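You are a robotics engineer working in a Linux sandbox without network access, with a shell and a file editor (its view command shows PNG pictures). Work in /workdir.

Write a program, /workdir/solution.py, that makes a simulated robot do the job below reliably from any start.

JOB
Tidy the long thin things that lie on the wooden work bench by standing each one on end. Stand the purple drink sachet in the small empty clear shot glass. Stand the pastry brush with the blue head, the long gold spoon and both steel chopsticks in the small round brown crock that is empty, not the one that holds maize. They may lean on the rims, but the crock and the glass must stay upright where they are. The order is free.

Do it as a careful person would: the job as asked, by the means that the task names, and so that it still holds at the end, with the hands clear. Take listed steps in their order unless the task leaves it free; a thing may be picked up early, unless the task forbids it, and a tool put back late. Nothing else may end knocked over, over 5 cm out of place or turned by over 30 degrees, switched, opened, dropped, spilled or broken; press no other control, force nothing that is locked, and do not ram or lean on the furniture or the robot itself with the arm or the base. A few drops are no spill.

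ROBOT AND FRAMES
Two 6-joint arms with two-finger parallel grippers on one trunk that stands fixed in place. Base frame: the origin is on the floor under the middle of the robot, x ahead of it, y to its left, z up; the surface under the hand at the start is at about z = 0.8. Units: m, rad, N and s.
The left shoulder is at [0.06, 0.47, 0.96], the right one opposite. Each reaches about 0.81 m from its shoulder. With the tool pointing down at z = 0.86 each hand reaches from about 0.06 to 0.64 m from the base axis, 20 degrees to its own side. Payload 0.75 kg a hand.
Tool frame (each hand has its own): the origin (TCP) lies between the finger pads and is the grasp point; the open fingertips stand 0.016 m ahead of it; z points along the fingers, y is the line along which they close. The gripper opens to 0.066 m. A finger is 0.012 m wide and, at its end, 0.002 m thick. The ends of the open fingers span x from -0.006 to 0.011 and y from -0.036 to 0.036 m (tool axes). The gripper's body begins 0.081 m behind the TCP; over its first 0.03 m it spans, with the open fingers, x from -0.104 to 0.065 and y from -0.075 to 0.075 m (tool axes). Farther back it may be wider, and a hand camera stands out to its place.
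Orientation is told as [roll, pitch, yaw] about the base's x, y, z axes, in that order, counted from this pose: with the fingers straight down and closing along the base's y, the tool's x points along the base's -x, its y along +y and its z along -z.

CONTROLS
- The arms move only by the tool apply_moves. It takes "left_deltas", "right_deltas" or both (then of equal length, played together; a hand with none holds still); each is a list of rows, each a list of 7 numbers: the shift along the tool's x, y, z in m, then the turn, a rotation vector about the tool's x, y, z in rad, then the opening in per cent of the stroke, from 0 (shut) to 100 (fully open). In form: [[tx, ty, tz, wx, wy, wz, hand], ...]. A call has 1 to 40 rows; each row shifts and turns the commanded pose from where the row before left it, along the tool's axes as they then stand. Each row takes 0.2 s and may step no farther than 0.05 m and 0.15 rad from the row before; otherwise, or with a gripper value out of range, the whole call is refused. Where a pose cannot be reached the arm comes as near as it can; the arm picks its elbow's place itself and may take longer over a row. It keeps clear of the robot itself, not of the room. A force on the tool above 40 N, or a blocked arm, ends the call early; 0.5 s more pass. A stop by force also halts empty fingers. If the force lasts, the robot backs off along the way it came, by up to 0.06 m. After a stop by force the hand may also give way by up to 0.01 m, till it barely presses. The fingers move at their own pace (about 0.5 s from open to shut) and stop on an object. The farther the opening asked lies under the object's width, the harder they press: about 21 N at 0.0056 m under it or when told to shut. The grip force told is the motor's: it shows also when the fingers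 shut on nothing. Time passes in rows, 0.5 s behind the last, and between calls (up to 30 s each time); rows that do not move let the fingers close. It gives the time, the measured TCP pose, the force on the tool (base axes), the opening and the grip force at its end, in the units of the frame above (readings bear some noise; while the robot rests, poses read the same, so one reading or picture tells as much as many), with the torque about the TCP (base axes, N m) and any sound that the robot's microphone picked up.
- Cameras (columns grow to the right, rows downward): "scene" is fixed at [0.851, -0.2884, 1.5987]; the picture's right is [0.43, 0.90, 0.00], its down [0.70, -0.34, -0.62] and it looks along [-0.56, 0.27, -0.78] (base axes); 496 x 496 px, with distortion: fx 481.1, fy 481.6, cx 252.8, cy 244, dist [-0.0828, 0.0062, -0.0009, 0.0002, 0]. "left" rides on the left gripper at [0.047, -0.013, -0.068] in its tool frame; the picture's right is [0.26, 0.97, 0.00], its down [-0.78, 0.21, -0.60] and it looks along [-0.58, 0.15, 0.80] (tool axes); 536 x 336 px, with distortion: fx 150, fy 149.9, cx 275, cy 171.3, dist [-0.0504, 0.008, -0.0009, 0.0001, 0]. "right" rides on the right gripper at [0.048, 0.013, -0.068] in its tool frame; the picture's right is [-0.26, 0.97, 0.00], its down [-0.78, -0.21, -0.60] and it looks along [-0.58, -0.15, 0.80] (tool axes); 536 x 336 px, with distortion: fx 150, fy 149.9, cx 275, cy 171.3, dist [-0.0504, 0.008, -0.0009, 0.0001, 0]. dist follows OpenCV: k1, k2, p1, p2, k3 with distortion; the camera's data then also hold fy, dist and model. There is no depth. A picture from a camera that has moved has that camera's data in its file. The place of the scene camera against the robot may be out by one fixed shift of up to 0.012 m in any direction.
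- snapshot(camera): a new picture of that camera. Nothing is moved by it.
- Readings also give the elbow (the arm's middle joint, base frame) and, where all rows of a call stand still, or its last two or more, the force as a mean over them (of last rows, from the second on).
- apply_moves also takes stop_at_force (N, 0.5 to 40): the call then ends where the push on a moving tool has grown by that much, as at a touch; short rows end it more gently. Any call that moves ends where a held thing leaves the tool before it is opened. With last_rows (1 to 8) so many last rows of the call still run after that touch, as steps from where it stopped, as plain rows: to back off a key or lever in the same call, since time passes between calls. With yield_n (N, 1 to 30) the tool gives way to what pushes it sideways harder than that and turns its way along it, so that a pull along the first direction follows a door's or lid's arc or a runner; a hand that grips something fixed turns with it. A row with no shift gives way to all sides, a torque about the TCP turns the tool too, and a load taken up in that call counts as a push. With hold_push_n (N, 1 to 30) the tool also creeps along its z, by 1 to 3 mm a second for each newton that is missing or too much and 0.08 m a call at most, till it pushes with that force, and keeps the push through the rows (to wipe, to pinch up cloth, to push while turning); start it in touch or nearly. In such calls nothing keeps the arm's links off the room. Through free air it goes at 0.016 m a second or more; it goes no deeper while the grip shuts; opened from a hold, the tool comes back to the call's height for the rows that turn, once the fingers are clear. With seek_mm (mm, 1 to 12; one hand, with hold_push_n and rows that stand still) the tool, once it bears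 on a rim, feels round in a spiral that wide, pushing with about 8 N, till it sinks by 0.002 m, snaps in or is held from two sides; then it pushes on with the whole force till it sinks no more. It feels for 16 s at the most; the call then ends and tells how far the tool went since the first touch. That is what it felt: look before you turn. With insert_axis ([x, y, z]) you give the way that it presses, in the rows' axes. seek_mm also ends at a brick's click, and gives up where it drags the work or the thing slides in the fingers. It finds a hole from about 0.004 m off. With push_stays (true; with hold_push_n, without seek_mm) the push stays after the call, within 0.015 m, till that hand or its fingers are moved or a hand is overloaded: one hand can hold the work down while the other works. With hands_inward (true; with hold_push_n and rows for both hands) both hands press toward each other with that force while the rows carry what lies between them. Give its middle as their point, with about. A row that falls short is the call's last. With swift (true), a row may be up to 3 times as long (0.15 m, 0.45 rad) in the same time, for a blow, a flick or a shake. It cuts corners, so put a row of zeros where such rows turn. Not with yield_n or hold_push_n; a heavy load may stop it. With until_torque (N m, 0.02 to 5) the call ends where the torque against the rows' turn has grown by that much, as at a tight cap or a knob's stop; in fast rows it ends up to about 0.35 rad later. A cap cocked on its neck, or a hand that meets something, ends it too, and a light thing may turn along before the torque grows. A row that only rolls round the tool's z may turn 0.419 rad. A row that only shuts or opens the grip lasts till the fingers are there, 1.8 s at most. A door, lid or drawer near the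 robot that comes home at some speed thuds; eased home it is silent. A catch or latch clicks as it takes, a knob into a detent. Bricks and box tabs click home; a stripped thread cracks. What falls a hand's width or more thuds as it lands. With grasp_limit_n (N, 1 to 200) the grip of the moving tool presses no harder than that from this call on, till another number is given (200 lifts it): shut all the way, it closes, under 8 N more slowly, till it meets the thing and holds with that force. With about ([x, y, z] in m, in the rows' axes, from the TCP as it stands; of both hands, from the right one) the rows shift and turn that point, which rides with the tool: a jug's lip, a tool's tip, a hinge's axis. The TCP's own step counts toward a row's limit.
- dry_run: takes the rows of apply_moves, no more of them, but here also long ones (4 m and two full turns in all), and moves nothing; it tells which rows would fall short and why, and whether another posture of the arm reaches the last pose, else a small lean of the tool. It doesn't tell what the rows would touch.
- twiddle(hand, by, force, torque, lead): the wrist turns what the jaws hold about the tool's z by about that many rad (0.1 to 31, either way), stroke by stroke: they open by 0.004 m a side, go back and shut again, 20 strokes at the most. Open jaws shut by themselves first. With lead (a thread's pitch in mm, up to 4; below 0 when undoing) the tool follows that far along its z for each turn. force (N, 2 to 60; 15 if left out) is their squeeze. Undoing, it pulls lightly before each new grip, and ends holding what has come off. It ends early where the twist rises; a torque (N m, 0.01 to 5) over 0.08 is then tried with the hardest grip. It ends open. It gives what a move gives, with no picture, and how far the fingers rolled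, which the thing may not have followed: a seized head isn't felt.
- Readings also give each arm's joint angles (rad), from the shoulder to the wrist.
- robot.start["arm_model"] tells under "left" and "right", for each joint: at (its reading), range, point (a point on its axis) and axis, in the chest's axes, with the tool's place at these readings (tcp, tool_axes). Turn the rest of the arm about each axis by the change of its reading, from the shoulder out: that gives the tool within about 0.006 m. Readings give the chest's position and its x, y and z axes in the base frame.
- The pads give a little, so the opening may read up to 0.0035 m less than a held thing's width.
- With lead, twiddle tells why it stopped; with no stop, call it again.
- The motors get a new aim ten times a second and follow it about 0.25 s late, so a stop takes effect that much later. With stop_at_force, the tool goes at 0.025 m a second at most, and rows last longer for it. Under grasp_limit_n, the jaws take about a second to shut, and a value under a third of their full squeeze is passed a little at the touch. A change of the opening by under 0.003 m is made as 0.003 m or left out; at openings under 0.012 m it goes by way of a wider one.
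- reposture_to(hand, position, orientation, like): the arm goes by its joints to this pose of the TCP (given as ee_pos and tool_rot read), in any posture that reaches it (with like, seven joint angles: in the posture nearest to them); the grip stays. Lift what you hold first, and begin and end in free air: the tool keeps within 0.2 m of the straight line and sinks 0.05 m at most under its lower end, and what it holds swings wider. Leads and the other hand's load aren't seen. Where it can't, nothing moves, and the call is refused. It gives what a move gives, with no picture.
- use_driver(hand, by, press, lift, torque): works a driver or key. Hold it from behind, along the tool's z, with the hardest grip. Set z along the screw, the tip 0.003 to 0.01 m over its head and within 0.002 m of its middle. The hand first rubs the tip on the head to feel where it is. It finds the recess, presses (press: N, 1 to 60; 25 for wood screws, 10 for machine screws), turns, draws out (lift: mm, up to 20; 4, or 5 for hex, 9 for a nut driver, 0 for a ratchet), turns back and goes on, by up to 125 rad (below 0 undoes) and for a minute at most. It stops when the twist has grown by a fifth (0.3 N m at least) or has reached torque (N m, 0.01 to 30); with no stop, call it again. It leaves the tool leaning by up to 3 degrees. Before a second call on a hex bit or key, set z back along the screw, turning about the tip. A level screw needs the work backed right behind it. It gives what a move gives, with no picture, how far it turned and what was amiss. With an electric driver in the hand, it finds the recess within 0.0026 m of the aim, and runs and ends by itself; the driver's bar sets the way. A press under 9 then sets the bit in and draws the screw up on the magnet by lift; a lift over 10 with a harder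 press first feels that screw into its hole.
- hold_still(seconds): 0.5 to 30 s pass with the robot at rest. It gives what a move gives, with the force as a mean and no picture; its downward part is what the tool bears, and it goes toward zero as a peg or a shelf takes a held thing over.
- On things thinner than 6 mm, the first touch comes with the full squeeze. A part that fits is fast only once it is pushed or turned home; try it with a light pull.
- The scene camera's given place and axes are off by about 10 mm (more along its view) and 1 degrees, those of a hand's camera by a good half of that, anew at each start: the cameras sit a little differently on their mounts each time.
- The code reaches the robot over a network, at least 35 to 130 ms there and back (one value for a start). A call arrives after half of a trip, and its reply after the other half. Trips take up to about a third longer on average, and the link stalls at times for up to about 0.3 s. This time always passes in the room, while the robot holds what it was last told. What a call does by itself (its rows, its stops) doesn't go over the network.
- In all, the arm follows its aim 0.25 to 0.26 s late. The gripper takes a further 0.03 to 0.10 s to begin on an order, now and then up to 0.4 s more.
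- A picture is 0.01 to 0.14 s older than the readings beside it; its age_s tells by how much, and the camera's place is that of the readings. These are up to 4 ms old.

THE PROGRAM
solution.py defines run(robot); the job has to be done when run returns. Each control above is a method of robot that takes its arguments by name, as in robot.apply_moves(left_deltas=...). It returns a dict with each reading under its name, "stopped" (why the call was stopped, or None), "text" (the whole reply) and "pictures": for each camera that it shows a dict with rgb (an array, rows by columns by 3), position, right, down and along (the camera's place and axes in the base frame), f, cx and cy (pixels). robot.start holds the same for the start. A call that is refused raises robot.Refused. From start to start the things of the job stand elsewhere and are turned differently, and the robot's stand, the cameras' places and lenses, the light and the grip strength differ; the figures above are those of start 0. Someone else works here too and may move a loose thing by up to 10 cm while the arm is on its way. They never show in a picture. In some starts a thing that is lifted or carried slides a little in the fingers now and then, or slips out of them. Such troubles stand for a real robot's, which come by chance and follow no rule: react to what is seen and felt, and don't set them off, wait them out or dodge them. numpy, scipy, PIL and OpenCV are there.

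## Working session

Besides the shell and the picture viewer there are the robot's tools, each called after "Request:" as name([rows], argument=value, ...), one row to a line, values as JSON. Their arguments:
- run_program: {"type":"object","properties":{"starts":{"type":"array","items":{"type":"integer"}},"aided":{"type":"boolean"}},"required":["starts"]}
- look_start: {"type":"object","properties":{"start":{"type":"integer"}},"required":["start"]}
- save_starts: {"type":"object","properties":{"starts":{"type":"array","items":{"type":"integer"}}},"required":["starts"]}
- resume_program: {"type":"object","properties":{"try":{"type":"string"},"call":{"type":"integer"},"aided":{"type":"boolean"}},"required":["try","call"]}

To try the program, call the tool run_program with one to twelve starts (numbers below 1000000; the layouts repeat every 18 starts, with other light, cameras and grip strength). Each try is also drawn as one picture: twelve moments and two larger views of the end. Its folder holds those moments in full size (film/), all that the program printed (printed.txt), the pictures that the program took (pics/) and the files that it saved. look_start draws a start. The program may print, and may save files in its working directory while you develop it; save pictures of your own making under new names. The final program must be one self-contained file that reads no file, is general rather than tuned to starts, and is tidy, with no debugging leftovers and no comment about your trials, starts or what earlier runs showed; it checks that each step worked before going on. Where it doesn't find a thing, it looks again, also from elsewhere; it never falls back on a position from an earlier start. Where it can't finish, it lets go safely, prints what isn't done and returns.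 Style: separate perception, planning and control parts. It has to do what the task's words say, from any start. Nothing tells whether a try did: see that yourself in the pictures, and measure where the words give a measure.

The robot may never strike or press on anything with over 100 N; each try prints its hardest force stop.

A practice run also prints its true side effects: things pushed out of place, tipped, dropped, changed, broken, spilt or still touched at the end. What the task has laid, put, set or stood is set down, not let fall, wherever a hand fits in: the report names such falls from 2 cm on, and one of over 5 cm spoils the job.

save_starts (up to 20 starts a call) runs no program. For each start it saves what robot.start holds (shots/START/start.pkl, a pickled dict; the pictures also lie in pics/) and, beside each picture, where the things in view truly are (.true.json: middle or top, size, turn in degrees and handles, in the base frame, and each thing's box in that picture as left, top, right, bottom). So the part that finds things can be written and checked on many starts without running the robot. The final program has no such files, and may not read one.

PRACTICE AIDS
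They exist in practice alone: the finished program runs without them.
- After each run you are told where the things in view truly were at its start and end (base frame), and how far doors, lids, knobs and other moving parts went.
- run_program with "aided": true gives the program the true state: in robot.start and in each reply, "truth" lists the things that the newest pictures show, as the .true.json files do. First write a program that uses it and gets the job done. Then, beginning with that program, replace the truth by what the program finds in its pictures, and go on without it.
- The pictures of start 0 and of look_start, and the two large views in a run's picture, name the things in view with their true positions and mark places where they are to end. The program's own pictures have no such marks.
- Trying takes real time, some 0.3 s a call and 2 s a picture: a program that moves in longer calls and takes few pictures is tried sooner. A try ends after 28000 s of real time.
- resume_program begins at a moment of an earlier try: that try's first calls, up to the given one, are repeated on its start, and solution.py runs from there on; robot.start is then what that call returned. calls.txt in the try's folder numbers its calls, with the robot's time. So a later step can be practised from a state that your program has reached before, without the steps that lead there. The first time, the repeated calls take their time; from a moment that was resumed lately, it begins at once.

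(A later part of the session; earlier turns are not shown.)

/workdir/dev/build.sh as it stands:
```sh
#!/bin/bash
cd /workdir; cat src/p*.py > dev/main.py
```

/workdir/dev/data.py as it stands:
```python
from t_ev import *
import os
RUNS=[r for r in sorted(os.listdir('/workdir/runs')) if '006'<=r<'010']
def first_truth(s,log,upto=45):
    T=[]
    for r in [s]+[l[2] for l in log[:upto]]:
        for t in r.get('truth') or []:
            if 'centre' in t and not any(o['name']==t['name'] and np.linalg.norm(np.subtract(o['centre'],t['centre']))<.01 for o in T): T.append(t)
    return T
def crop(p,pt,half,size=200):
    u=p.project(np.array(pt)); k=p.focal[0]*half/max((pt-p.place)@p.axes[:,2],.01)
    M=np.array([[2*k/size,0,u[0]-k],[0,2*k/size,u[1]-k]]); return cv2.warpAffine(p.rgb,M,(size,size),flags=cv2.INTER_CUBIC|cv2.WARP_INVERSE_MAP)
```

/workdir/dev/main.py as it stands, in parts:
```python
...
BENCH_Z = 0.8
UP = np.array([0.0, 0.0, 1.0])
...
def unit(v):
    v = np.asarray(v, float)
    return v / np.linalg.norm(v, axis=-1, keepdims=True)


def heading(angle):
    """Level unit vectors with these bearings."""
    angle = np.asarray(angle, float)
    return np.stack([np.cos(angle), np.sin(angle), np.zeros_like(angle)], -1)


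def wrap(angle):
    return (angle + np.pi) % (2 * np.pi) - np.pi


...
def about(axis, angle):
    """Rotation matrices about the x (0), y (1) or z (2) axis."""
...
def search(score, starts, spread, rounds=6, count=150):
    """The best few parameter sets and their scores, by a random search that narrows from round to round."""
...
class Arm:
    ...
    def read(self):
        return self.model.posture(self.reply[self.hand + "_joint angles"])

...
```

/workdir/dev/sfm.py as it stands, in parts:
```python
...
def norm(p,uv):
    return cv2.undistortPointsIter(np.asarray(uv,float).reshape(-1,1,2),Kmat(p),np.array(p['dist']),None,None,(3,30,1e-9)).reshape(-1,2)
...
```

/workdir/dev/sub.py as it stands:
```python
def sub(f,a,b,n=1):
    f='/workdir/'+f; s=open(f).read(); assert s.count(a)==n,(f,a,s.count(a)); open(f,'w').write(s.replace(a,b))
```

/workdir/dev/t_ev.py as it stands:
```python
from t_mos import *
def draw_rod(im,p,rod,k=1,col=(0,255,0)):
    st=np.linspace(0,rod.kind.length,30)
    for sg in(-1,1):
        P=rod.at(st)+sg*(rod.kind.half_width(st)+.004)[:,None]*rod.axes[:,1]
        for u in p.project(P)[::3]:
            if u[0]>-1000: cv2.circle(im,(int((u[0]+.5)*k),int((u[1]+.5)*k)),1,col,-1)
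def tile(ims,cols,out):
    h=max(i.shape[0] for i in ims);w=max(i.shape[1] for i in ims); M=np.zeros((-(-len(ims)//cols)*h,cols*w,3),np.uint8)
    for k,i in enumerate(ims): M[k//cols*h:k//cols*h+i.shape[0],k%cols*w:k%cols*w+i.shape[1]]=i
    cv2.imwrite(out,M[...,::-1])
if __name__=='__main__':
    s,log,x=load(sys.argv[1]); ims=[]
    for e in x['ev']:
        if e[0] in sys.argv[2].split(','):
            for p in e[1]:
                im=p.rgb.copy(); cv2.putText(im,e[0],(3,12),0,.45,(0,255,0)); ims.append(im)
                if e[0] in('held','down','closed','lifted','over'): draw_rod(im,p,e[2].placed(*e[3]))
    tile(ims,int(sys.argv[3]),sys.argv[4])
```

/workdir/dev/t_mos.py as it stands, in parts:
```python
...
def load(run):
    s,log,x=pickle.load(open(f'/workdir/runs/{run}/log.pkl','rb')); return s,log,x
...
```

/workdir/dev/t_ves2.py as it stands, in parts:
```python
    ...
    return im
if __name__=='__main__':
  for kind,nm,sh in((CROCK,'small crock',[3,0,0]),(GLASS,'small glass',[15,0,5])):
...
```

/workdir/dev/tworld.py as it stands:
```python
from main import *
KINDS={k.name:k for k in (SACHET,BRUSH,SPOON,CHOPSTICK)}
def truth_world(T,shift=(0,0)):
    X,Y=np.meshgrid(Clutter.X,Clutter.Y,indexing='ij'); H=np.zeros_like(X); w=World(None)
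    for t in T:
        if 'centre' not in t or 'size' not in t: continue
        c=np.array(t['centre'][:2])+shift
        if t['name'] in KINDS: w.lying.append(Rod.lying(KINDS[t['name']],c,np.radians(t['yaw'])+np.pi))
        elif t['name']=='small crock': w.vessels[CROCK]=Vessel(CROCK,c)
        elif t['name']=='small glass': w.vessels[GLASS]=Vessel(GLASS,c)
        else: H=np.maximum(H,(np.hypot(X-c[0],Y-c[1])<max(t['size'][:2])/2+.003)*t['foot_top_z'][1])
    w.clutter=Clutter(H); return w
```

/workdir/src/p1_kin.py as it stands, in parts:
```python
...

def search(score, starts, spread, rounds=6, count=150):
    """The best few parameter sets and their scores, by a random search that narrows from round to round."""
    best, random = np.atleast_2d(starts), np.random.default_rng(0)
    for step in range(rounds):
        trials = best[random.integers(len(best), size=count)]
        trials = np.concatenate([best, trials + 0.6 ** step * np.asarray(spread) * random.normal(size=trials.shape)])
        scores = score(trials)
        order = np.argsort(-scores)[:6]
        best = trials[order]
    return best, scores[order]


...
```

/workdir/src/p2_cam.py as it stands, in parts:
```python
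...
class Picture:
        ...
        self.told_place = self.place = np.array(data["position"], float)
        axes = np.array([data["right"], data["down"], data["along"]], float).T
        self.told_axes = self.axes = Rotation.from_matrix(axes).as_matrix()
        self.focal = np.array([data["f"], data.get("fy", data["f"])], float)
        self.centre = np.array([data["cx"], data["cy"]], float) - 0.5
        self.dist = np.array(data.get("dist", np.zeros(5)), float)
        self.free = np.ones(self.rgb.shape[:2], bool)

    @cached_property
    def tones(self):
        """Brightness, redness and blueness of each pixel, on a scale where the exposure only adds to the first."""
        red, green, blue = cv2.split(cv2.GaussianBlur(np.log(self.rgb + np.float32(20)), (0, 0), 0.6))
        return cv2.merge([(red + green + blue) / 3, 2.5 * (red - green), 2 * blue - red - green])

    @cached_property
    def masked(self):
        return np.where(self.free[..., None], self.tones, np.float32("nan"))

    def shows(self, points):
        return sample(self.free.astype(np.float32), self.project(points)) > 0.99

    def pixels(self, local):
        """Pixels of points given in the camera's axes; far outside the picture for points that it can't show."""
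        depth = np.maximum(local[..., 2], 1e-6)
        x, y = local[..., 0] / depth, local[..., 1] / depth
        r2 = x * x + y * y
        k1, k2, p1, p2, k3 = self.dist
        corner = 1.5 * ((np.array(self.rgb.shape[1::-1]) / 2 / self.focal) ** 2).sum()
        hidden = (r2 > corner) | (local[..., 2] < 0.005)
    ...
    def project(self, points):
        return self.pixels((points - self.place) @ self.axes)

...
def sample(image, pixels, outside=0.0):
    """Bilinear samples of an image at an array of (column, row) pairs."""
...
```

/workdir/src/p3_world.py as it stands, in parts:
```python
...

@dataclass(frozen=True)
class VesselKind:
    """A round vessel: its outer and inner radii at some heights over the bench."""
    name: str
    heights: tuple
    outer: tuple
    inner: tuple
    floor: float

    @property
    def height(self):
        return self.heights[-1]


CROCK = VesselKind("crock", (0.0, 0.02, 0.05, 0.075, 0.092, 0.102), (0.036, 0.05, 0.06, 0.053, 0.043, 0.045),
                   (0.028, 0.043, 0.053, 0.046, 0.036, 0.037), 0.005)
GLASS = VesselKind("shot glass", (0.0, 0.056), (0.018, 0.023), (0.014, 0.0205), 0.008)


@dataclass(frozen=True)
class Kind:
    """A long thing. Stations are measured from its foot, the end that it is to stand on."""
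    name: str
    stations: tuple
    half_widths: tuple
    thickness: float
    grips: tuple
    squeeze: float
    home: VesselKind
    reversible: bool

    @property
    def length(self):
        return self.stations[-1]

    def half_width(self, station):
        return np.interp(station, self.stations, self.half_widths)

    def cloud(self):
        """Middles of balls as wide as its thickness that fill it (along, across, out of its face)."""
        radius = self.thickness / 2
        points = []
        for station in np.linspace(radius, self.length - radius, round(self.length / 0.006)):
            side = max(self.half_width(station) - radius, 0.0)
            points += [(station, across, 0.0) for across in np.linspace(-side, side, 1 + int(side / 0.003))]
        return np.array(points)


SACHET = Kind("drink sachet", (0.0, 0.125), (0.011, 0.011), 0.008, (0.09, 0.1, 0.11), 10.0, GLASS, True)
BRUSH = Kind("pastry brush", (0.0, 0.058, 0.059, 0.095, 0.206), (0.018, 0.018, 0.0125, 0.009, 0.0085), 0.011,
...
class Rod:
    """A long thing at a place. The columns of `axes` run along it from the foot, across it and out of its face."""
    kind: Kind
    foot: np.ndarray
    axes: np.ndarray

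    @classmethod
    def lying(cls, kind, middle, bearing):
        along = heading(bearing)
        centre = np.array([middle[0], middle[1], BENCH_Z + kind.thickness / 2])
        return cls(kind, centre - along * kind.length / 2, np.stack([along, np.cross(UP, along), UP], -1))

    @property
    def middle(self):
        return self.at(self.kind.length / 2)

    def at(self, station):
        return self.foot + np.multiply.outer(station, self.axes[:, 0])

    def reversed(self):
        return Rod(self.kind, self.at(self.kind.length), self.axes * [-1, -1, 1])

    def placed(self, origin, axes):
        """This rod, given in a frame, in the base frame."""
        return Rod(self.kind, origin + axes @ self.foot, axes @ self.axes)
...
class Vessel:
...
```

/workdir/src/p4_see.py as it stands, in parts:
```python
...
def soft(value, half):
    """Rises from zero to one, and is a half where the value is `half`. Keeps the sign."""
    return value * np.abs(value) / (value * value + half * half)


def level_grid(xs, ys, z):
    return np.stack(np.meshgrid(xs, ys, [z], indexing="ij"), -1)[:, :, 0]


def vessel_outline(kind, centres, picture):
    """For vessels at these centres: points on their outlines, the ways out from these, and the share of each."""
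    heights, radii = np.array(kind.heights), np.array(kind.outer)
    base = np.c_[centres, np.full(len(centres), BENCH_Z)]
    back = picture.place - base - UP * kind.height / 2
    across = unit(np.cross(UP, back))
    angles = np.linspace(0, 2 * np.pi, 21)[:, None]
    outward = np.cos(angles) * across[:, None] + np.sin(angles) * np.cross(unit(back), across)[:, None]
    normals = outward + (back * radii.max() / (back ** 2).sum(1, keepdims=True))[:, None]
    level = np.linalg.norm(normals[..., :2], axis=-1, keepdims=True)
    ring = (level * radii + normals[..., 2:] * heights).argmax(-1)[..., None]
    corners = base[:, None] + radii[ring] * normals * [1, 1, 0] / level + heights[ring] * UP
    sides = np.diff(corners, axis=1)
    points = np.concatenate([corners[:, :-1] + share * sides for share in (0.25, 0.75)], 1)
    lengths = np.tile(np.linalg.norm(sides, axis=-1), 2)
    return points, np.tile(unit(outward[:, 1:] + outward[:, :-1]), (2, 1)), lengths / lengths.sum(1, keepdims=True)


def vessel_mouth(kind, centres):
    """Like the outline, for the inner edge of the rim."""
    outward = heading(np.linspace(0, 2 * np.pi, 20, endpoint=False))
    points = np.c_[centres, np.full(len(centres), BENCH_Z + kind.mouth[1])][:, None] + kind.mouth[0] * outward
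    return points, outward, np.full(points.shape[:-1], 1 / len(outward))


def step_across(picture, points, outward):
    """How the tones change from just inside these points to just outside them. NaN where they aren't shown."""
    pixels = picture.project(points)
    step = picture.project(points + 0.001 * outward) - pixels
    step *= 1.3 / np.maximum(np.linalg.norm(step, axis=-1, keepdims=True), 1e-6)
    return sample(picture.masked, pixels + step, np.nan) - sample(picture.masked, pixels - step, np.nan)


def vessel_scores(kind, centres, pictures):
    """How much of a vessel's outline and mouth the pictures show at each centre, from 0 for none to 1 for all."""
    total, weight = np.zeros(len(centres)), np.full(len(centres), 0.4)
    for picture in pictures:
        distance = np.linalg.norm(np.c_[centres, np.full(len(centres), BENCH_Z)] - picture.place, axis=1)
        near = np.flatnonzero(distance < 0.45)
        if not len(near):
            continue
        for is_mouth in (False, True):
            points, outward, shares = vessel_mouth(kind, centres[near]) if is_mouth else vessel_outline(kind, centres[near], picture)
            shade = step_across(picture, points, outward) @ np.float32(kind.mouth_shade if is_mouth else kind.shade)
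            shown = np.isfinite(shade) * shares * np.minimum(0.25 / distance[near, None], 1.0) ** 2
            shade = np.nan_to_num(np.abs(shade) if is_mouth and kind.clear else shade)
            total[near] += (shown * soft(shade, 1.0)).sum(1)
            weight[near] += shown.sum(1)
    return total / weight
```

```bash
cd /workdir/dev && python - <<'E'
from sub import sub
s=open('/workdir/src/p3_world.py').read()
a=s.index('@dataclass(frozen=True)\nclass VesselKind'); b=s.index('@dataclass(frozen=True)\nclass Kind')
s=s[:a]+'''@dataclass(frozen=True)
class VesselKind:
    """A round vessel: its radii at some heights over the bench, and how the tones step at its outline and mouth."""
    name: str
    heights: tuple
    outer: tuple
    inner: tuple
    floor: float
    mouth: tuple
    shade: tuple
    mouth_shade: tuple
    clear: bool

    @property
    def height(self):
        return self.heights[-1]


CROCK = VesselKind("crock", heights=(0.0, 0.02, 0.04, 0.06, 0.075, 0.09, 0.101),
                   outer=(0.036, 0.053, 0.059, 0.057, 0.053, 0.045, 0.044),
                   inner=(0.028, 0.045, 0.052, 0.05, 0.046, 0.036, 0.037), floor=0.005, mouth=(0.037, 0.094),
                   shade=(1.0, -2.0, 0.0), mouth_shade=(1.5, 0.5, -1.0), clear=False)
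GLASS = VesselKind("shot glass", heights=(0.0, 0.057), outer=(0.019, 0.0235), inner=(0.014, 0.0205), floor=0.008,
                   mouth=(0.023, 0.057), shade=(10.0, 0.0, 4.0), mouth_shade=(10.0, 0.0, 4.0), clear=True)


'''+s[b:]
open('/workdir/src/p3_world.py','w').write(s)
open('/workdir/src/p4_see.py','a').write('''

def peaks(scores, size, count):
    """The indices of the highest local maxima of a map."""
    found = np.argwhere(scores == ndimage.maximum_filter(scores, size))
    return found[np.argsort(-scores[tuple(found.T)])[:count]]


def vessel_candidates(kind, pictures, xs, ys):
    """Vessels that the pictures show in this area, with their scores, the better first."""
    centres = level_grid(xs, ys, 0.0)[..., :2]
    scores = np.array([vessel_scores(kind, row, pictures) for row in centres])
    found = [search(lambda trials: vessel_scores(kind, trials, pictures), centres[i, j], (0.003, 0.003), 5, 30)
             for i, j in peaks(scores, 7, 6)]
    return sorted([(scores[0], Vessel(kind, best[0])) for best, scores in found], key=lambda pair: -pair[0])
''')
E
sh build.sh; cat > t_ves4.py <<'E'
from data import *
np.set_printoptions(precision=0,suppress=True,linewidth=170)
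for run in RUNS[int(sys.argv[1])::2]:
    s,log,x=load(run); T=first_truth(s,log); print(run[4:],end=' ')
    for kind,nm in((CROCK,'small crock'),(GLASS,'small glass')):
        c=np.array([t for t in T if t['name']==nm][0]['centre'][:2]); t=time.time()
        F=vessel_candidates(kind,x['pics'],np.arange(.3,.78,.005),np.arange(-.65,.65,.005))
        print('| %.0fs'%(time.time()-t),*['%.2f%s'%(a,'*%s'%((v.centre-c)*1000) if np.linalg.norm(v.centre-c)<.02 else '(%.2f,%.2f)'%tuple(v.centre)) for a,v in F[:3]],end=' ')
    print(flush=True)
E
python t_ves4.py 0 > /tmp/a & python t_ves4.py 1 > /tmp/b; wait; cat /tmp/a /tmp/b
```

```text
start0 | 4s 0.48*[4. 1.] 0.10(0.65,0.00) 0.09(0.76,-0.50) | 4s 0.54(0.72,-0.33) 0.54(0.73,-0.52) 0.52*[3. 0.] 
start0 | 4s 0.46*[4. 0.] 0.10(0.66,0.00) 0.08(0.70,0.54) | 4s 0.55(0.72,-0.34) 0.54(0.73,-0.52) 0.51(0.66,-0.00) 
start102 | 4s 0.53*[-2.  4.] 0.11(0.64,0.01) 0.09(0.75,-0.50) | 4s 0.55(0.71,-0.33) 0.54(0.72,-0.51) 0.52*[-2.  4.] 
start104 | 4s 0.51*[-5. -5.] 0.11(0.64,-0.05) 0.09(0.69,0.48) | 4s 0.54*[-4. -5.] 0.51(0.73,-0.60) 0.50(0.74,-0.09) 
start106 | 4s 0.46*[ 2. -0.] 0.13(0.65,-0.04) 0.10(0.69,0.49) | 4s 0.53(0.74,-0.56) 0.51(0.72,-0.39) 0.49(0.63,0.43) 
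start108 | 4s 0.50*[5. 1.] 0.14(0.65,0.00) 0.09(0.43,0.65) | 4s 0.57*[2. 0.] 0.56(0.72,-0.34) 0.53(0.75,-0.09) 
start110 | 4s 0.53*[-1. -4.] 0.11(0.64,0.01) 0.09(0.69,0.52) | 3s 0.53(0.74,-0.10) 0.52(0.71,-0.34) 0.52(0.66,-0.01) 
start112 | 4s 0.52*[ 2. -1.] 0.13(0.65,0.00) 0.11(0.76,-0.49) | 3s 0.54(0.67,-0.00) 0.53(0.72,-0.34) 0.53(0.63,-0.06) 
start114 | 4s 0.50*[-3.  1.] 0.12(0.65,-0.04) 0.12(0.76,-0.52) | 3s 0.56(0.72,-0.38) 0.54(0.67,-0.06) 0.53(0.63,-0.11) 
start1 | 4s 0.49*[10.  0.] 0.12(0.77,-0.50) 0.11(0.66,0.00) | 4s 0.56(0.72,-0.34) 0.55(0.68,-0.01) 0.53(0.73,-0.52) 
start101 | 4s 0.50*[ 1. -4.] 0.13(0.65,-0.04) 0.10(0.43,0.62) | 3s 0.58*[ 0. -5.] 0.53(0.63,-0.11) 0.52(0.74,-0.09) 
start103 | 4s 0.47*[ 4. -6.] 0.10(0.65,0.04) 0.10(0.70,0.58) | 4s 0.53(0.71,-0.29) 0.52(0.68,-0.43) 0.51(0.63,-0.02) 
start105 | 4s 0.52*[-1. -1.] 0.12(0.64,0.00) 0.10(0.70,0.54) | 3s 0.52(0.71,-0.34) 0.51(0.63,-0.06) 0.51(0.67,0.57) 
start107 | 4s 0.55*[-0.  2.] 0.12(0.65,0.01) 0.12(0.69,0.54) | 3s 0.53(0.75,-0.09) 0.53(0.73,-0.52) 0.53(0.66,-0.00) 
start109 | 4s 0.47*[ 8. -1.] 0.13(0.65,0.00) 0.10(0.71,0.54) | 3s 0.56(0.72,-0.34) 0.55(0.68,-0.01) 0.52(0.64,-0.06) 
start111 | 4s 0.46*[ 1. -2.] 0.13(0.65,-0.05) 0.09(0.69,0.48) | 4s 0.55(0.63,0.43) 0.54(0.50,-0.01) 0.52*[-0. -4.] 
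start113 | 4s 0.49*[5. 2.] 0.14(0.69,0.06) 0.09(0.68,-0.15) | 4s 0.58(0.68,-0.02) 0.51(0.73,-0.42) 0.49(0.72,0.62) 
```

```bash
cd /workdir/dev && python - <<'E'
s=open('/workdir/src/p4_see.py').read()
a=s.index('def vessel_mouth'); b=s.index('def step_across'); c=s.index('def vessel_scores'); d=s.index('def peaks')
s=s[:a]+'''def vessel_mouth(kind, centres, picture):
    """Like the outline, for the edge of the mouth. The ways point to its lighter side."""
    radius, height = kind.mouth
    outward = heading(np.linspace(0, 2 * np.pi, 20, endpoint=False))
    middles = np.c_[centres, np.full(len(centres), BENCH_Z + height)]
    back = picture.place - middles
    doubled = kind.clear * ((back * height / back[:, 2:]) @ outward.T > radius - kind.outer[0])
    return middles[:, None] + radius * outward, outward * (1 - 2 * doubled[..., None]), 1 / len(outward)


'''+s[b:c]+'''def vessel_scores(kind, centres, pictures):
    """How much of a vessel's outline and mouth the pictures show at each centre, from 0 for none to 1 for all."""
    total, weight = np.zeros(len(centres)), np.full(len(centres), 0.4)
    for picture in pictures:
        distance = np.linalg.norm(np.c_[centres, np.full(len(centres), BENCH_Z)] - picture.place, axis=1)
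        near = np.flatnonzero(distance < 0.45)
        for edge, shade in ((vessel_outline, kind.shade), (vessel_mouth, kind.mouth_shade)) if len(near) else ():
            points, outward, shares = edge(kind, centres[near], picture)
            step = step_across(picture, points, outward)
            shown = np.isfinite(step[..., 0]) * shares * np.minimum(0.25 / distance[near, None], 1.0) ** 2
            step = np.nan_to_num(step)
            faint = 1 / (1 + kind.clear * ((step ** 2).sum(-1) / 0.45 ** 2) ** 2)
            total[near] += (shown * faint * soft(step @ np.float32(shade), 1.0)).sum(1)
            weight[near] += shown.sum(1)
    return total / weight


'''+s[d:]
open('/workdir/src/p4_see.py','w').write(s)
E
sh build.sh; sed -i "s/((CROCK,'small crock'),(GLASS,'small glass'))/((GLASS,'small glass'),)/" t_ves4.py; python t_ves4.py 0 > /tmp/a & python t_ves4.py 1 > /tmp/b; wait; cat /tmp/a /tmp/b
```

```text
start0 | 4s 0.37*[ 3. -0.] 0.27(0.67,0.48) 0.26(0.68,0.56) 
start0 | 4s 0.35*[4. 0.] 0.29(0.67,0.48) 0.28(0.73,-0.52) 
start102 | 4s 0.27*[-3.  5.] 0.27(0.66,0.47) 0.25(0.72,-0.51) 
start104 | 4s 0.31*[-4. -6.] 0.29(0.74,-0.59) 0.29(0.67,0.07) 
start106 | 4s 0.28(0.68,0.08) 0.27*[4. 0.] 0.27(0.75,-0.60) 
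start108 | 4s 0.36*[ 2. -0.] 0.27(0.68,0.12) 0.26(0.73,-0.52) 
start110 | 4s 0.36*[-4. -6.] 0.29(0.67,0.46) 0.26(0.67,0.11) 
start112 | 4s 0.32*[ 4. -1.] 0.28(0.68,0.12) 0.26(0.72,-0.52) 
start114 | 4s 0.28(0.68,0.07) 0.27(0.66,0.42) 0.26(0.75,-0.60) 
start1 | 4s 0.27(0.74,-0.50) 0.25(0.73,-0.52) 0.25(0.69,0.12) 
start101 | 4s 0.28(0.75,-0.59) 0.28*[ 3. -5.] 0.28(0.67,0.06) 
start103 | 4s 0.27(0.77,-0.43) 0.27(0.74,-0.49) 0.25*[ 4. -3.] 
start105 | 4s 0.32*[-2.  0.] 0.27(0.68,0.12) 0.26(0.74,-0.55) 
start107 | 4s 0.34*[ 1. -0.] 0.26(0.67,0.55) 0.26(0.72,-0.52) 
start109 | 4s 0.28(0.68,0.47) 0.27(0.73,0.02) 0.26(0.73,-0.52) 
start111 | 4s 0.30*[-0. -4.] 0.28(0.67,0.07) 0.25(0.77,-0.53) 
start113 | 4s 0.27(0.67,0.32) 0.26(0.68,-0.02) 0.25(0.71,0.54) 
```

```bash
cd /workdir/dev && python - <<'E'
from sub import sub
s=open('/workdir/src/p2_cam.py').read()
a=s.index('    @cached_property\n    def tones'); b=s.index('    def shows')
s=s[:a]+'''    @cached_property
    def tones(self):
        """Log brightness, redness and blueness of each pixel, less the bench's. NaN where the own fingers are."""
        red, green, blue = cv2.split(cv2.GaussianBlur(np.log(self.rgb + np.float32(20)), (0, 0), 0.6))
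        tones = cv2.merge([(red + green + blue) / 3, 2.5 * (red - green), 2 * blue - red - green])
        tones[~self.free] = np.nan
        spots = level_grid(np.arange(0.36, 0.6, 0.01), np.arange(-0.6, 0.6, 0.01), BENCH_Z).reshape(-1, 3)
        spots = spots[self.shows(spots)]
        spots = spots[np.argsort(np.linalg.norm(spots - self.place, axis=1))[:900]]
        values = sample(tones, self.project(spots), np.nan) if len(spots) else tones[self.free]
        return tones - np.nanmedian(values, 0)

'''+s[b:]
open('/workdir/src/p2_cam.py','w').write(s)
s=open('/workdir/src/p4_see.py').read()
a=s.index('def level_grid'); b=s.index('def vessel_outline')
g=s[a:b]; s=s[:a]+'''def benchlike(tones, slack=1.0):
    """Near one for the tones of the bare bench, and zero for others or for NaN."""
    return np.nan_to_num(1 / (1 + (((tones / np.float32([0.35, 0.25, 0.3])) ** 2).sum(-1) / slack ** 2) ** 3))


'''+s[b:]
open('/workdir/src/p4_see.py','w').write(s)
sub('src/p1_kin.py','def search(',g+'def search(')
sub('src/p4_see.py','''def step_across(picture, points, outward):
    """How the tones change from just inside these points to just outside them. NaN where they aren't shown."""''','''def either_side(picture, points, outward):
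    """The tones just inside these points and just outside them. NaN where they aren't shown."""''')
sub('src/p4_see.py','return sample(picture.masked, pixels + step, np.nan) - sample(picture.masked, pixels - step, np.nan)','return sample(picture.tones, pixels - step, np.nan), sample(picture.tones, pixels + step, np.nan)')
sub('src/p4_see.py','''            step = step_across(picture, points, outward)
            shown = np.isfinite(step[..., 0]) * shares * np.minimum(0.25 / distance[near, None], 1.0) ** 2
            step = np.nan_to_num(step)
            faint = 1 / (1 + kind.clear * ((step ** 2).sum(-1) / 0.45 ** 2) ** 2)
            total[near] += (shown * faint * soft(step @ np.float32(shade), 1.0)).sum(1)
''','''            inside, outside = either_side(picture, points, outward)
            step = (outside - inside) @ np.float32(shade)
            shown = np.isfinite(step) * shares * np.minimum(0.25 / distance[near, None], 1.0) ** 2
            if kind.clear:
                shown = shown * benchlike(outside) * benchlike(inside, 1.7)
            total[near] += (shown * soft(np.nan_to_num(step), 1.0)).sum(1)
''')
sub('src/p4_see.py','np.full(len(centres), 0.4)','np.full(len(centres), 1.0)')
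E
sh build.sh; python t_ves4.py 0 > /tmp/a & python t_ves4.py 1 > /tmp/b; wait; cat /tmp/a /tmp/b
```

```text
start0 | 5s 0.37*[ 3. -0.] 0.35(0.45,-0.06) 0.34(0.66,-0.00) 
start0 | 5s 0.37(0.45,-0.07) 0.35*[4. 0.] 0.33(0.66,-0.00) 
start102 | 5s 0.33*[-1.  4.] 0.28(0.62,0.03) 0.27(0.61,0.29) 
start104 | 5s 0.40*[-4. -6.] 0.33(0.47,-0.01) 0.32(0.62,-0.03) 
start106 | 5s 0.31(0.46,0.03) 0.31*[ 4. -2.] 0.28(0.63,-0.02) 
start108 | 5s 0.38*[2. 0.] 0.33(0.46,-0.08) 0.33(0.38,-0.08) 
start110 | 5s 0.38*[-4. -5.] 0.34(0.48,0.02) 0.33(0.63,0.02) 
start112 | 5s 0.33*[ 4. -1.] 0.33(0.63,-0.07) 0.33(0.45,0.11) 
start114 | 5s 0.35*[-2.  1.] 0.31(0.62,-0.02) 0.31(0.68,-0.02) 
start1 | 5s 0.34*[11. -0.] 0.30(0.63,0.26) 0.29(0.46,-0.04) 
start101 | 5s 0.44*[ 2. -5.] 0.30(0.61,0.22) 0.30(0.49,0.06) 
start103 | 5s 0.35*[ 4. -2.] 0.30(0.53,0.08) 0.29(0.63,-0.11) 
start105 | 5s 0.42*[-3. -0.] 0.36(0.63,0.02) 0.36(0.47,0.03) 
start107 | 5s 0.38*[-1.  0.] 0.37(0.47,-0.02) 0.33(0.63,0.02) 
start109 | 5s 0.35*[10.  1.] 0.33(0.47,-0.05) 0.32(0.63,-0.07) 
start111 | 5s 0.38*[-0. -4.] 0.36(0.51,-0.08) 0.35(0.55,-0.02) 
start113 | 5s 0.36(0.68,-0.02) 0.36*[6. 3.] 0.31(0.34,0.15) 
```

```bash
cd /workdir/dev && python - <<'E'
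from sub import sub
sub('src/p4_see.py','''            if kind.clear:
                shown = shown * benchlike(outside) * benchlike(inside, 1.7)
            total[near] += (shown * soft(np.nan_to_num(step), 1.0)).sum(1)
''','''            likely = benchlike(outside) * benchlike(inside, 1.7) if kind.clear else 1.0
            total[near] += (shown * likely * soft(np.nan_to_num(step), 1.0)).sum(1)
''')
E
sh build.sh; python t_ves4.py 0 > /tmp/a & python t_ves4.py 1 > /tmp/b; wait; cat /tmp/a /tmp/b
```

```text
start0 | 5s 0.32*[ 3. -0.] 0.13(0.63,0.26) 0.12(0.63,0.03) 
start0 | 5s 0.31*[ 3. -1.] 0.14(0.63,0.26) 0.12(0.63,0.03) 
start102 | 5s 0.22*[-2.  4.] 0.11(0.60,0.29) 0.11(0.65,-0.08) 
start104 | 5s 0.28*[-4. -6.] 0.12(0.62,-0.02) 0.11(0.75,-0.60) 
start106 | 5s 0.23*[ 3. -2.] 0.12(0.62,0.21) 0.10(0.63,-0.01) 
start108 | 5s 0.30*[ 3. -0.] 0.14(0.65,-0.08) 0.11(0.64,-0.05) 
start110 | 5s 0.29*[-4. -6.] 0.12(0.61,0.27) 0.12(0.69,0.08) 
start112 | 5s 0.29*[ 4. -1.] 0.14(0.63,-0.07) 0.14(0.65,-0.08) 
start114 | 5s 0.24*[-3.  2.] 0.12(0.63,-0.11) 0.12(0.62,-0.02) 
start1 | 5s 0.24*[11. -0.] 0.14(0.63,0.26) 0.12(0.64,-0.06) 
start101 | 5s 0.28*[ 2. -5.] 0.12(0.76,-0.60) 0.11(0.64,-0.14) 
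start103 | 5s 0.23*[ 4. -2.] 0.11(0.75,-0.50) 0.11(0.65,-0.04) 
start105 | 5s 0.28*[-2.  0.] 0.11(0.63,0.03) 0.11(0.61,0.28) 
start107 | 5s 0.28*[0. 0.] 0.14(0.65,-0.08) 0.14(0.63,-0.07) 
start109 | 5s 0.24*[10.  1.] 0.12(0.63,-0.06) 0.11(0.66,-0.08) 
start111 | 5s 0.29*[-0. -4.] 0.11(0.61,0.22) 0.10(0.52,-0.13) 
start113 | 5s 0.20*[6. 3.] 0.17(0.68,-0.02) 0.15(0.70,-0.03) 
```

```bash
cd /workdir/dev && python - <<'E'
from sub import sub
sub('src/p3_world.py','''    """A long thing. Stations are measured from its foot, the end that it is to stand on."""''','''    """A long thing. Stations are measured from its foot, the end that it is to stand on.

    Up to the station `head` its outline counts as one part, which is bluer than the bench by `blueness`.
    """''')
s=open('/workdir/src/p3_world.py').read()
a=s.index('SACHET = Kind'); b=s.index('@dataclass\nclass Rod')
s=s[:a]+'''SACHET = Kind("drink sachet", stations=(0.0, 0.125), half_widths=(0.011, 0.011), thickness=0.008, head=0.125,
              blueness=0.25, grips=(0.09, 0.1, 0.11), squeeze=10.0, home=GLASS, reversible=True)
BRUSH = Kind("pastry brush", stations=(0.0, 0.058, 0.059, 0.095, 0.206), half_widths=(0.018, 0.018, 0.0125, 0.009, 0.0085),
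             thickness=0.011, head=0.058, blueness=0.4, grips=(0.14, 0.155, 0.17, 0.185), squeeze=20.0, home=CROCK,
             reversible=False)
SPOON = Kind("long spoon", stations=(0.0, 0.005, 0.012, 0.025, 0.038, 0.045, 0.05, 0.211),
             half_widths=(0.003, 0.012, 0.017, 0.02, 0.017, 0.012, 0.0035, 0.0035), thickness=0.005, head=0.05,
             blueness=0.0, grips=(0.14, 0.155, 0.17, 0.185), squeeze=20.0, home=CROCK, reversible=False)
CHOPSTICK = Kind("steel chopstick", stations=(0.0, 0.224), half_widths=(0.003, 0.003), thickness=0.003, head=0.224,
                 blueness=0.08, grips=(0.14, 0.155, 0.17, 0.185, 0.2), squeeze=20.0, home=CROCK, reversible=True)
JOB = (SACHET, BRUSH, SPOON, CHOPSTICK, CHOPSTICK)


'''+s[b:]
open('/workdir/src/p3_world.py','w').write(s)
sub('src/p3_world.py','''    thickness: float
    grips''','''    thickness: float
    head: float
    blueness: float
    grips''')
sub('src/p3_world.py','''    def half_width(self, station):''','''    @property
    def marks(self):
        """The stations at which its outline is looked for."""
        return np.linspace(0.002, self.length - 0.002, round(self.length / 0.004))

    def half_width(self, station):''')
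sub('src/p3_world.py','''    @classmethod
    def lying(cls, kind, middle, bearing):
        along = heading(bearing)
        centre = np.array([middle[0], middle[1], BENCH_Z + kind.thickness / 2])
        return cls(kind, centre - along * kind.length / 2, np.stack([along, np.cross(UP, along), UP], -1))
''','''    @classmethod
    def lying(cls, kind, place):
        """Flat on the bench, with its middle's x and y and its bearing given. Also for a batch of these."""
        along = heading(place[..., 2])
        middle = place * [1, 1, 0] + (BENCH_Z + kind.thickness / 2) * UP
        return cls(kind, middle - along * kind.length / 2, np.stack([along, np.cross(UP, along), 0 * along + UP], -1))

    @property
    def place(self):
        return np.r_[self.middle[:2], np.arctan2(self.axes[1, 0], self.axes[0, 0])]
''')
sub('dev/tworld.py',"Rod.lying(KINDS[t['name']],c,np.radians(t['yaw'])+np.pi)","Rod.lying(KINDS[t['name']],np.r_[c,np.radians(t['yaw'])+np.pi])")
open('/workdir/src/p4_see.py','a').write('''

def cross_sections(rods, picture, image):
    """For a batch of rods: the image's values inside, just outside and well outside both edges, at each mark."""
    kind, along = rods.kind, rods.axes[..., 0]
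    points = rods.foot[:, None] + kind.marks[:, None] * along[:, None]
    side = unit(np.cross(along, rods.foot - picture.place))
    seen = np.abs(np.einsum("ni,nij->nj", side, rods.axes))
    half = np.hypot(seen[:, 1:2] * kind.half_width(kind.marks), seen[:, 2:] * kind.thickness / 2)
    pixels = picture.project(points)
    step = (picture.project(points + 0.001 * side[:, None]) - pixels) / 0.001
    scale = np.maximum(np.linalg.norm(step, axis=-1), 1e-6)
    edge = np.maximum(half * scale, 1.2)
    offsets = np.multiply.outer([-1, 1], np.add.outer([-1.2, 1.2, 3.6], edge) / scale).swapaxes(0, 1)
    return sample(image, pixels + offsets[..., None] * step, np.nan)


def edge_evidence(inside, outside, beyond, half):
    """From 0 to 1: how well both edges show, as a step of about `half` or more with calm surroundings."""
    steps = soft(np.linalg.norm(inside - outside, axis=-1), half)
    unrest = soft(np.linalg.norm(outside - beyond, axis=-1), 2 * half)
    return np.sqrt((steps * (1 - 0.7 * unrest)).prod(0))


def lying_evidence(rods, pictures):
    """For a batch of lying rods: the evidence at each mark as a mean over the pictures, and how well it is shown."""
    kind, total, weight = rods.kind, 0.0, 0.0
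    for picture in pictures:
        inside, outside, beyond = cross_sections(rods, picture, picture.tones)
        evidence = edge_evidence(inside, outside, beyond, 0.08)
        if kind.blueness:
            bluer = np.clip((inside - beyond)[..., 2].min(0) / kind.blueness, 0.0, 1.0)
            evidence = evidence * np.where(kind.marks < kind.head, bluer, 1.0)
        points = rods.foot[0] + kind.marks[:, None] * rods.axes[0, :, 0]
        shown = np.isfinite(evidence) * np.minimum(0.25 / np.linalg.norm(points - picture.place, axis=1), 1.0) ** 3
        total, weight = total + shown * np.nan_to_num(evidence), weight + shown
    return total / np.maximum(weight, 1e-6), weight / (weight + 0.2)


def fit_lying(rod, pictures, spread):
    """The lying rod near this one that the pictures show best, and the evidence for the weaker of its parts."""
    kind = rod.kind
    near = sorted(pictures, key=lambda p: -(p.shows(rod.at(kind.marks)).mean() / np.linalg.norm(p.place - rod.middle) ** 3))[:6]

    def moved(changes):
        return Rod.lying(kind, rod.place + changes @ (rod.axes.T * [[1], [1], [2 / kind.length]]))

    def score(changes):
        evidence, shown = lying_evidence(moved(changes), near)
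        return (shown * (evidence - 0.2)).mean(1)

    best = search(score, np.zeros(3), spread * np.array([2.0, 1.0, 1.0]), 7, 80)[0][:1]
    evidence, shown = (values[0] for values in lying_evidence(moved(best), near))
    parts = [part for part in (kind.marks < kind.head, kind.marks >= kind.head) if part.any()]
    return moved(best[0]), min((evidence * shown)[part].sum() / (shown[part].sum() + 1) for part in parts)
''')
E
sh build.sh; cat > t_rod.py <<'E'
from data import *
from tworld import *
np.set_printoptions(precision=1,suppress=True,linewidth=170,sign='+')
def align(A,B):
    a,b=A-A.mean(0),B-B.mean(0); th=np.arctan2((a[:,0]*b[:,1]-a[:,1]*b[:,0]).sum(),(a*b).sum()); R=about(2,th)[:2,:2]
    return (lambda p:(p-A.mean(0))@R.T+B.mean(0)),th
def report(true,found):
    f,th=align(np.array([r.middle[:2] for r in true]),np.array([r.middle[:2] for r,_ in found]))
    E=[]
    for t,(r,e) in zip(true,found):
        d=(r.middle[:2]-f(t.middle[:2]))@r.axes[:2,:2]*1000; a=wrap(r.place[2]-t.place[2]-th); a=wrap(2*a)/2 if r.kind.reversible else a
        E.append([*d,np.degrees(a),e])
    return np.array(E)
if __name__=='__main__':
  A=[]
  for run in RUNS[int(sys.argv[1])::2]:
    s,log,x=load(run); T=first_truth(s,log); w=truth_world(T,(.003,0)); true=sorted(w.lying,key=lambda r:JOB.index(r.kind)); t=time.time()
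    found=[fit_lying(fit_lying(r,x['pics'],.006)[0],x['pics'],.002) for r in true]; E=report(true,found); A.append(E)
    print(run[4:].ljust(8),'%.0fs'%(time.time()-t),*['%+.1f %+.1f %+.1f e%.2f |'%tuple(e) for e in E])
E
python t_rod.py 0 > /tmp/a & python t_rod.py 1 > /tmp/b; wait; cat /tmp/a /tmp/b
```

```text
start0   1s +0.4 -1.1 -0.2 e0.60 | -1.3 +0.1 -0.4 e0.59 | -1.3 +0.9 -0.1 e0.48 | +0.6 -0.7 -0.5 e0.70 | +1.0 -0.1 +0.3 e0.66 |
start0   1s +0.5 -0.6 -0.2 e0.59 | -0.7 +0.5 -0.5 e0.58 | -1.8 +1.0 -0.5 e0.46 | -0.5 -0.6 -0.6 e0.70 | +2.0 -0.2 +0.1 e0.66 |
start102 1s +0.7 -0.8 +0.4 e0.55 | +0.2 +0.5 +0.1 e0.55 | -0.9 +0.1 +0.0 e0.53 | -0.6 -0.0 +0.1 e0.76 | -0.9 +0.3 +0.0 e0.71 |
start104 1s +1.7 +1.1 -0.1 e0.59 | -0.7 +1.5 +1.1 e0.56 | -2.2 +0.2 +0.8 e0.47 | +0.7 +0.3 +0.3 e0.67 | +2.0 +1.5 +0.6 e0.72 |
start106 1s +1.6 +0.0 +0.3 e0.60 | -0.3 +0.8 +1.7 e0.52 | +0.9 -0.2 -0.0 e0.52 | -0.7 -0.0 -0.2 e0.69 | -0.5 +0.4 +0.3 e0.58 |
start108 1s -1.0 +0.6 -0.3 e0.54 | -0.2 +0.3 -0.3 e0.49 | -1.0 +0.0 +0.3 e0.48 | +0.5 -1.0 -0.5 e0.67 | +1.3 +0.3 +0.3 e0.69 |
start110 1s +0.0 -0.1 +0.2 e0.61 | +0.3 -0.1 -0.3 e0.52 | +0.0 +0.6 -0.1 e0.47 | +0.2 +0.1 -0.0 e0.71 | -0.4 -0.2 +0.1 e0.64 |
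start112 1s +0.9 -0.9 +0.0 e0.58 | +0.8 -0.8 -0.3 e0.56 | +1.2 -0.1 -0.2 e0.51 | -0.0 -0.9 +0.1 e0.64 | -1.5 -0.1 +0.0 e0.65 |
start114 1s +2.4 -0.5 -0.0 e0.53 | +2.1 -0.2 +0.2 e0.52 | +0.1 +0.6 -0.8 e0.41 | +0.6 +0.8 -0.2 e0.59 | -0.8 -0.1 -0.2 e0.65 |
start1   1s +1.5 +1.5 -0.8 e0.54 | -0.8 +0.2 -1.0 e0.44 | +2.1 +1.1 -0.5 e0.48 | -0.9 -0.1 -0.1 e0.64 | -0.3 +0.9 -0.0 e0.69 |
start101 1s -1.3 +1.5 +0.4 e0.53 | -1.2 -0.2 +1.4 e0.45 | +0.6 +0.2 -0.1 e0.47 | +0.0 -0.7 -0.1 e0.69 | -0.1 -0.1 +0.9 e0.57 |
start103 1s +0.2 +0.3 +0.8 e0.56 | -0.3 +0.2 -0.9 e0.52 | +0.0 +0.1 -0.1 e0.46 | +0.3 -0.2 -0.3 e0.71 | +0.0 -0.0 -0.6 e0.75 |
start105 1s -1.3 +0.4 +0.2 e0.58 | +1.0 +2.0 +0.3 e0.50 | -3.2 +0.5 -0.3 e0.58 | +0.2 -0.4 +0.0 e0.66 | -0.4 +1.0 -0.1 e0.69 |
start107 1s +0.4 +0.2 -0.3 e0.58 | +1.1 +0.6 +0.6 e0.48 | -0.7 -1.2 -0.2 e0.55 | +0.2 -0.4 -0.2 e0.76 | +1.8 -0.9 -0.3 e0.74 |
start109 1s +0.5 +1.6 -1.0 e0.53 | +0.0 -0.3 -1.4 e0.44 | +1.0 +0.8 +0.4 e0.50 | +0.1 -0.1 -0.2 e0.69 | -0.1 +0.3 +0.3 e0.66 |
start111 1s -0.1 +0.1 +0.8 e0.56 | -0.0 +0.4 -1.4 e0.45 | +0.4 +0.4 -0.4 e0.54 | -0.4 +0.9 -0.5 e0.69 | -0.4 -0.3 +0.0 e0.73 |
start113 1s +0.1 +0.3 +0.6 e0.58 | -0.2 +2.2 +0.8 e0.52 | -1.2 -0.3 +0.1 e0.50 | +0.7 -0.0 -0.0 e0.74 | -0.6 -1.2 -0.1 e0.70 |
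```

```bash
cd /workdir/dev && cat >> ../src/p4_see.py <<'E'


class Mosaic:
    """The bench from straight above, blended from many pictures. Near, steep and unhidden views count most."""

    CELL = 0.002
    POINTS = level_grid(np.arange(0.2, 0.8, CELL), np.arange(-0.72, 0.72, CELL), BENCH_Z + 0.003)

    def __init__(self, pictures):
        self.pictures = pictures
        total, weight = 0.0, 1e-3
        for picture in pictures:
            tones = sample(picture.tones, picture.project(self.POINTS), np.nan)
            fade = np.minimum(ndimage.distance_transform_edt(np.isfinite(tones[..., 0])) / 10, 1.0)
            tones = np.nan_to_num(tones)
            nearness = 0.25 * (picture.place[2] - BENCH_Z) / ((self.POINTS - picture.place) ** 2).sum(-1)
            share = fade * nearness ** 3 * np.exp(2 * np.minimum(tones[..., 0], 0.0))
            total, weight = total + share[..., None] * tones, weight + share
        self.tones = (total / weight[..., None]).astype(np.float32)

    def proposals(self, kind, count):
        """Places at which the outline of a lying rod of this kind matches the mosaic best."""
        slopes = np.gradient(self.tones, axis=(0, 1))
        bluer = np.clip((self.tones[..., 2] - cv2.blur(self.tones[..., 2], (35, 35))) / max(kind.blueness, 0.01), -1.0, 1.0)
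        reach = np.arange(-1, 1.001, 2 / round((kind.length + 0.06) / self.CELL / 2) / 2) * (kind.length + 0.06) / 2
        offsets = level_grid(reach, reach, 0.0)
        bearings = np.radians(np.arange(0, 180 if kind.reversible else 360, 2.5))
        best, which = np.full(bluer.shape, -np.inf), np.zeros(bluer.shape)
        for bearing in bearings:
            station = offsets @ heading(bearing) + kind.length / 2
            beside = np.abs(offsets @ heading(bearing + np.pi / 2)) - kind.half_width(station)
            within, head = (station > 0) & (station < kind.length), (station > 0) & (station < kind.head)
            outline = np.exp(-(beside / self.CELL) ** 2) * (np.abs(station - kind.length / 2) < reach[-1])
            outline = outline * (head / outline[head].sum() + within / outline[within].sum() - 0.7 * ~within / outline[~within].sum())
            across = np.linalg.norm(np.cos(bearing) * slopes[1] - np.sin(bearing) * slopes[0], axis=-1)
            along = np.linalg.norm(np.cos(bearing) * slopes[0] + np.sin(bearing) * slopes[1], axis=-1)
            match = cv2.filter2D(soft(across - along, 0.03).clip(0.0).astype(np.float32), -1, outline)
            if kind.blueness:
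                match = match + cv2.filter2D(bluer, -1, (head & (beside < 0)) / np.sum(head & (beside < 0)))
            best, which = np.maximum(best, match), np.where(match > best, bearing, which)
        return [Rod.lying(kind, np.r_[self.POINTS[i, j, :2], which[i, j]]) for i, j in peaks(best, 21, count)]
E
sh build.sh; cat > t_rod2.py <<'E'
from t_rod import *
for run in RUNS[int(sys.argv[1])::2]:
    s,log,x=load(run); T=first_truth(s,log); w=truth_world(T,(.003,0)); t=time.time(); M=Mosaic(x['pics']); print(run[4:].ljust(8),end='')
    for kind in JOB[:4]:
        F=[fit_lying(r,x['pics'],.003)+(k,) for k,r in enumerate(M.proposals(kind,8))]; F.sort(key=lambda f:-f[1]); o=[]
        for r,e,k in F:
            ok=any(t.kind is kind and np.linalg.norm(t.middle-r.middle)<.015 and (kind.reversible or t.axes[:,0]@r.axes[:,0]>.9) for t in w.lying)
            on=[t.kind.name[-5:] for t in w.lying if np.median(t.distance(r.at(kind.marks)))<.012]
            o.append((ok,'%.2f%s'%(e,'*%d'%k if ok else on[0] if on else '(%.2f,%.2f)'%tuple(r.middle[:2])),bool(on)))
        print(' |',*[a[1] for a in o if a[0]],*[a[1] for a in o if not a[0] and a[2]][:1],*[a[1] for a in o if not a[0] and not a[2]][:1],end='')
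    print(' %.0fs'%(time.time()-t),flush=True)
E
python t_rod2.py 0 > /tmp/a & python t_rod2.py 1 > /tmp/b; wait; cat /tmp/a /tmp/b
```

```text
start0   | 0.60*0 0.23(0.69,0.54) | 0.59*0 0.16(0.47,-0.47) | 0.51(0.73,0.16) | 0.70*3 0.66*0 0.28(0.74,0.18) 16s
start0   | 0.59*0 0.22(0.69,0.54) | 0.58*0 0.16(0.47,-0.47) | 0.51(0.73,0.18) | 0.70*3 0.66*0 0.28(0.74,0.18) 16s
start102 | 0.55*0 0.31(0.32,-0.72) | 0.55*0 0.22(0.38,-0.47) | 0.37brush 0.49(0.72,0.17) | 0.76*0 0.70*1 0.43spoon 0.27(0.72,0.18) 16s
start104 | 0.59*0 0.23(0.69,0.49) | 0.56*0 0.24(0.51,-0.33) | 0.31brush 0.49(0.72,0.10) | 0.72*1 0.67*0 0.44spoon 0.26(0.73,0.11) 16s
start106 | 0.60*0 0.20(0.69,0.48) | 0.52*0 0.26(0.73,0.02) | 0.34brush 0.49(0.73,0.11) | 0.69*0 0.58*4 0.27(0.74,0.12) 16s
start108 | 0.55*0 0.27(0.69,0.54) | 0.49*0 0.19(0.46,-0.47) | 0.48(0.73,0.17) | 0.69*0 0.67*1 0.04(0.19,0.07) 16s
start110 | 0.61*0 0.20(0.68,0.52) | 0.52*1 0.14(0.56,-0.43) | 0.45brush 0.48(0.72,0.17) | 0.71*1 0.64*2 0.32spoon 0.28(0.73,0.16) 16s
start112 | 0.58*0 0.18(0.69,-0.04) | 0.56*0 0.10(0.53,-0.48) | 0.50*3 0.42brush 0.50(0.46,0.70) | 0.65*0 0.64*2 0.50spoon 0.03(0.19,0.43) 16s
start114 | 0.53*0 0.24(0.68,0.46) | 0.52*0 0.21(0.68,0.55) | 0.40stick 0.46(0.63,0.40) | 0.65*0 0.59*1 0.31spoon 0.29(0.73,0.12) 16s
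start1   | 0.54*0 0.04(0.20,0.24) | 0.44*0 0.39(0.28,-0.26) | 0.48*3 0.44(0.64,0.48) | 0.69*0 0.64*1 0.46spoon 0.07(0.19,0.47) 16s
start101 | 0.53*0 0.27(0.69,0.47) | 0.45*0 0.28(0.73,0.56) | 0.47*4 0.35brush 0.46(0.73,0.13) | 0.69*0 0.57*2 0.24(0.73,0.13) 16s
start103 | 0.56*0 0.29(0.70,0.59) | 0.52*0 0.22(0.67,0.54) | 0.46*3 0.37brush 0.47(0.64,0.49) | 0.75*0 0.71*1 0.45spoon 0.07(0.20,-0.05) 16s
start105 | 0.58*0 0.22(0.68,0.54) | 0.50*0 0.21(0.55,-0.32) | 0.58*6 0.37brush 0.50(0.72,0.17) | 0.69*0 0.66*1 0.25(0.73,0.17) 16s
start107 | 0.58*0 0.21(0.68,0.54) | 0.48*0 0.27(0.45,-0.22) | 0.46(0.72,0.18) | 0.75*1 0.74*0 0.35spoon 0.24(0.73,0.17) 16s
start109 | 0.53*0 0.06(0.20,-0.17) | 0.44*0 0.39(0.27,-0.25) | 0.50*2 0.41brush 0.47(0.63,0.49) | 0.69*0 0.66*2 0.43spoon 0.28(0.74,0.18) 16s
start111 | 0.56*0 0.22(0.79,0.01) | 0.45*0 0.33(0.28,-0.29) | 0.47(0.73,0.10) | 0.73*2 0.69*1 0.02(0.20,0.19) 17s
start113 | 0.58*0 0.28(0.74,0.60) | 0.52*0 0.44(0.80,0.02) | 0.33brush 0.46(0.78,0.23) | 0.74*2 0.70*0 0.05(0.19,0.47) 17s
```

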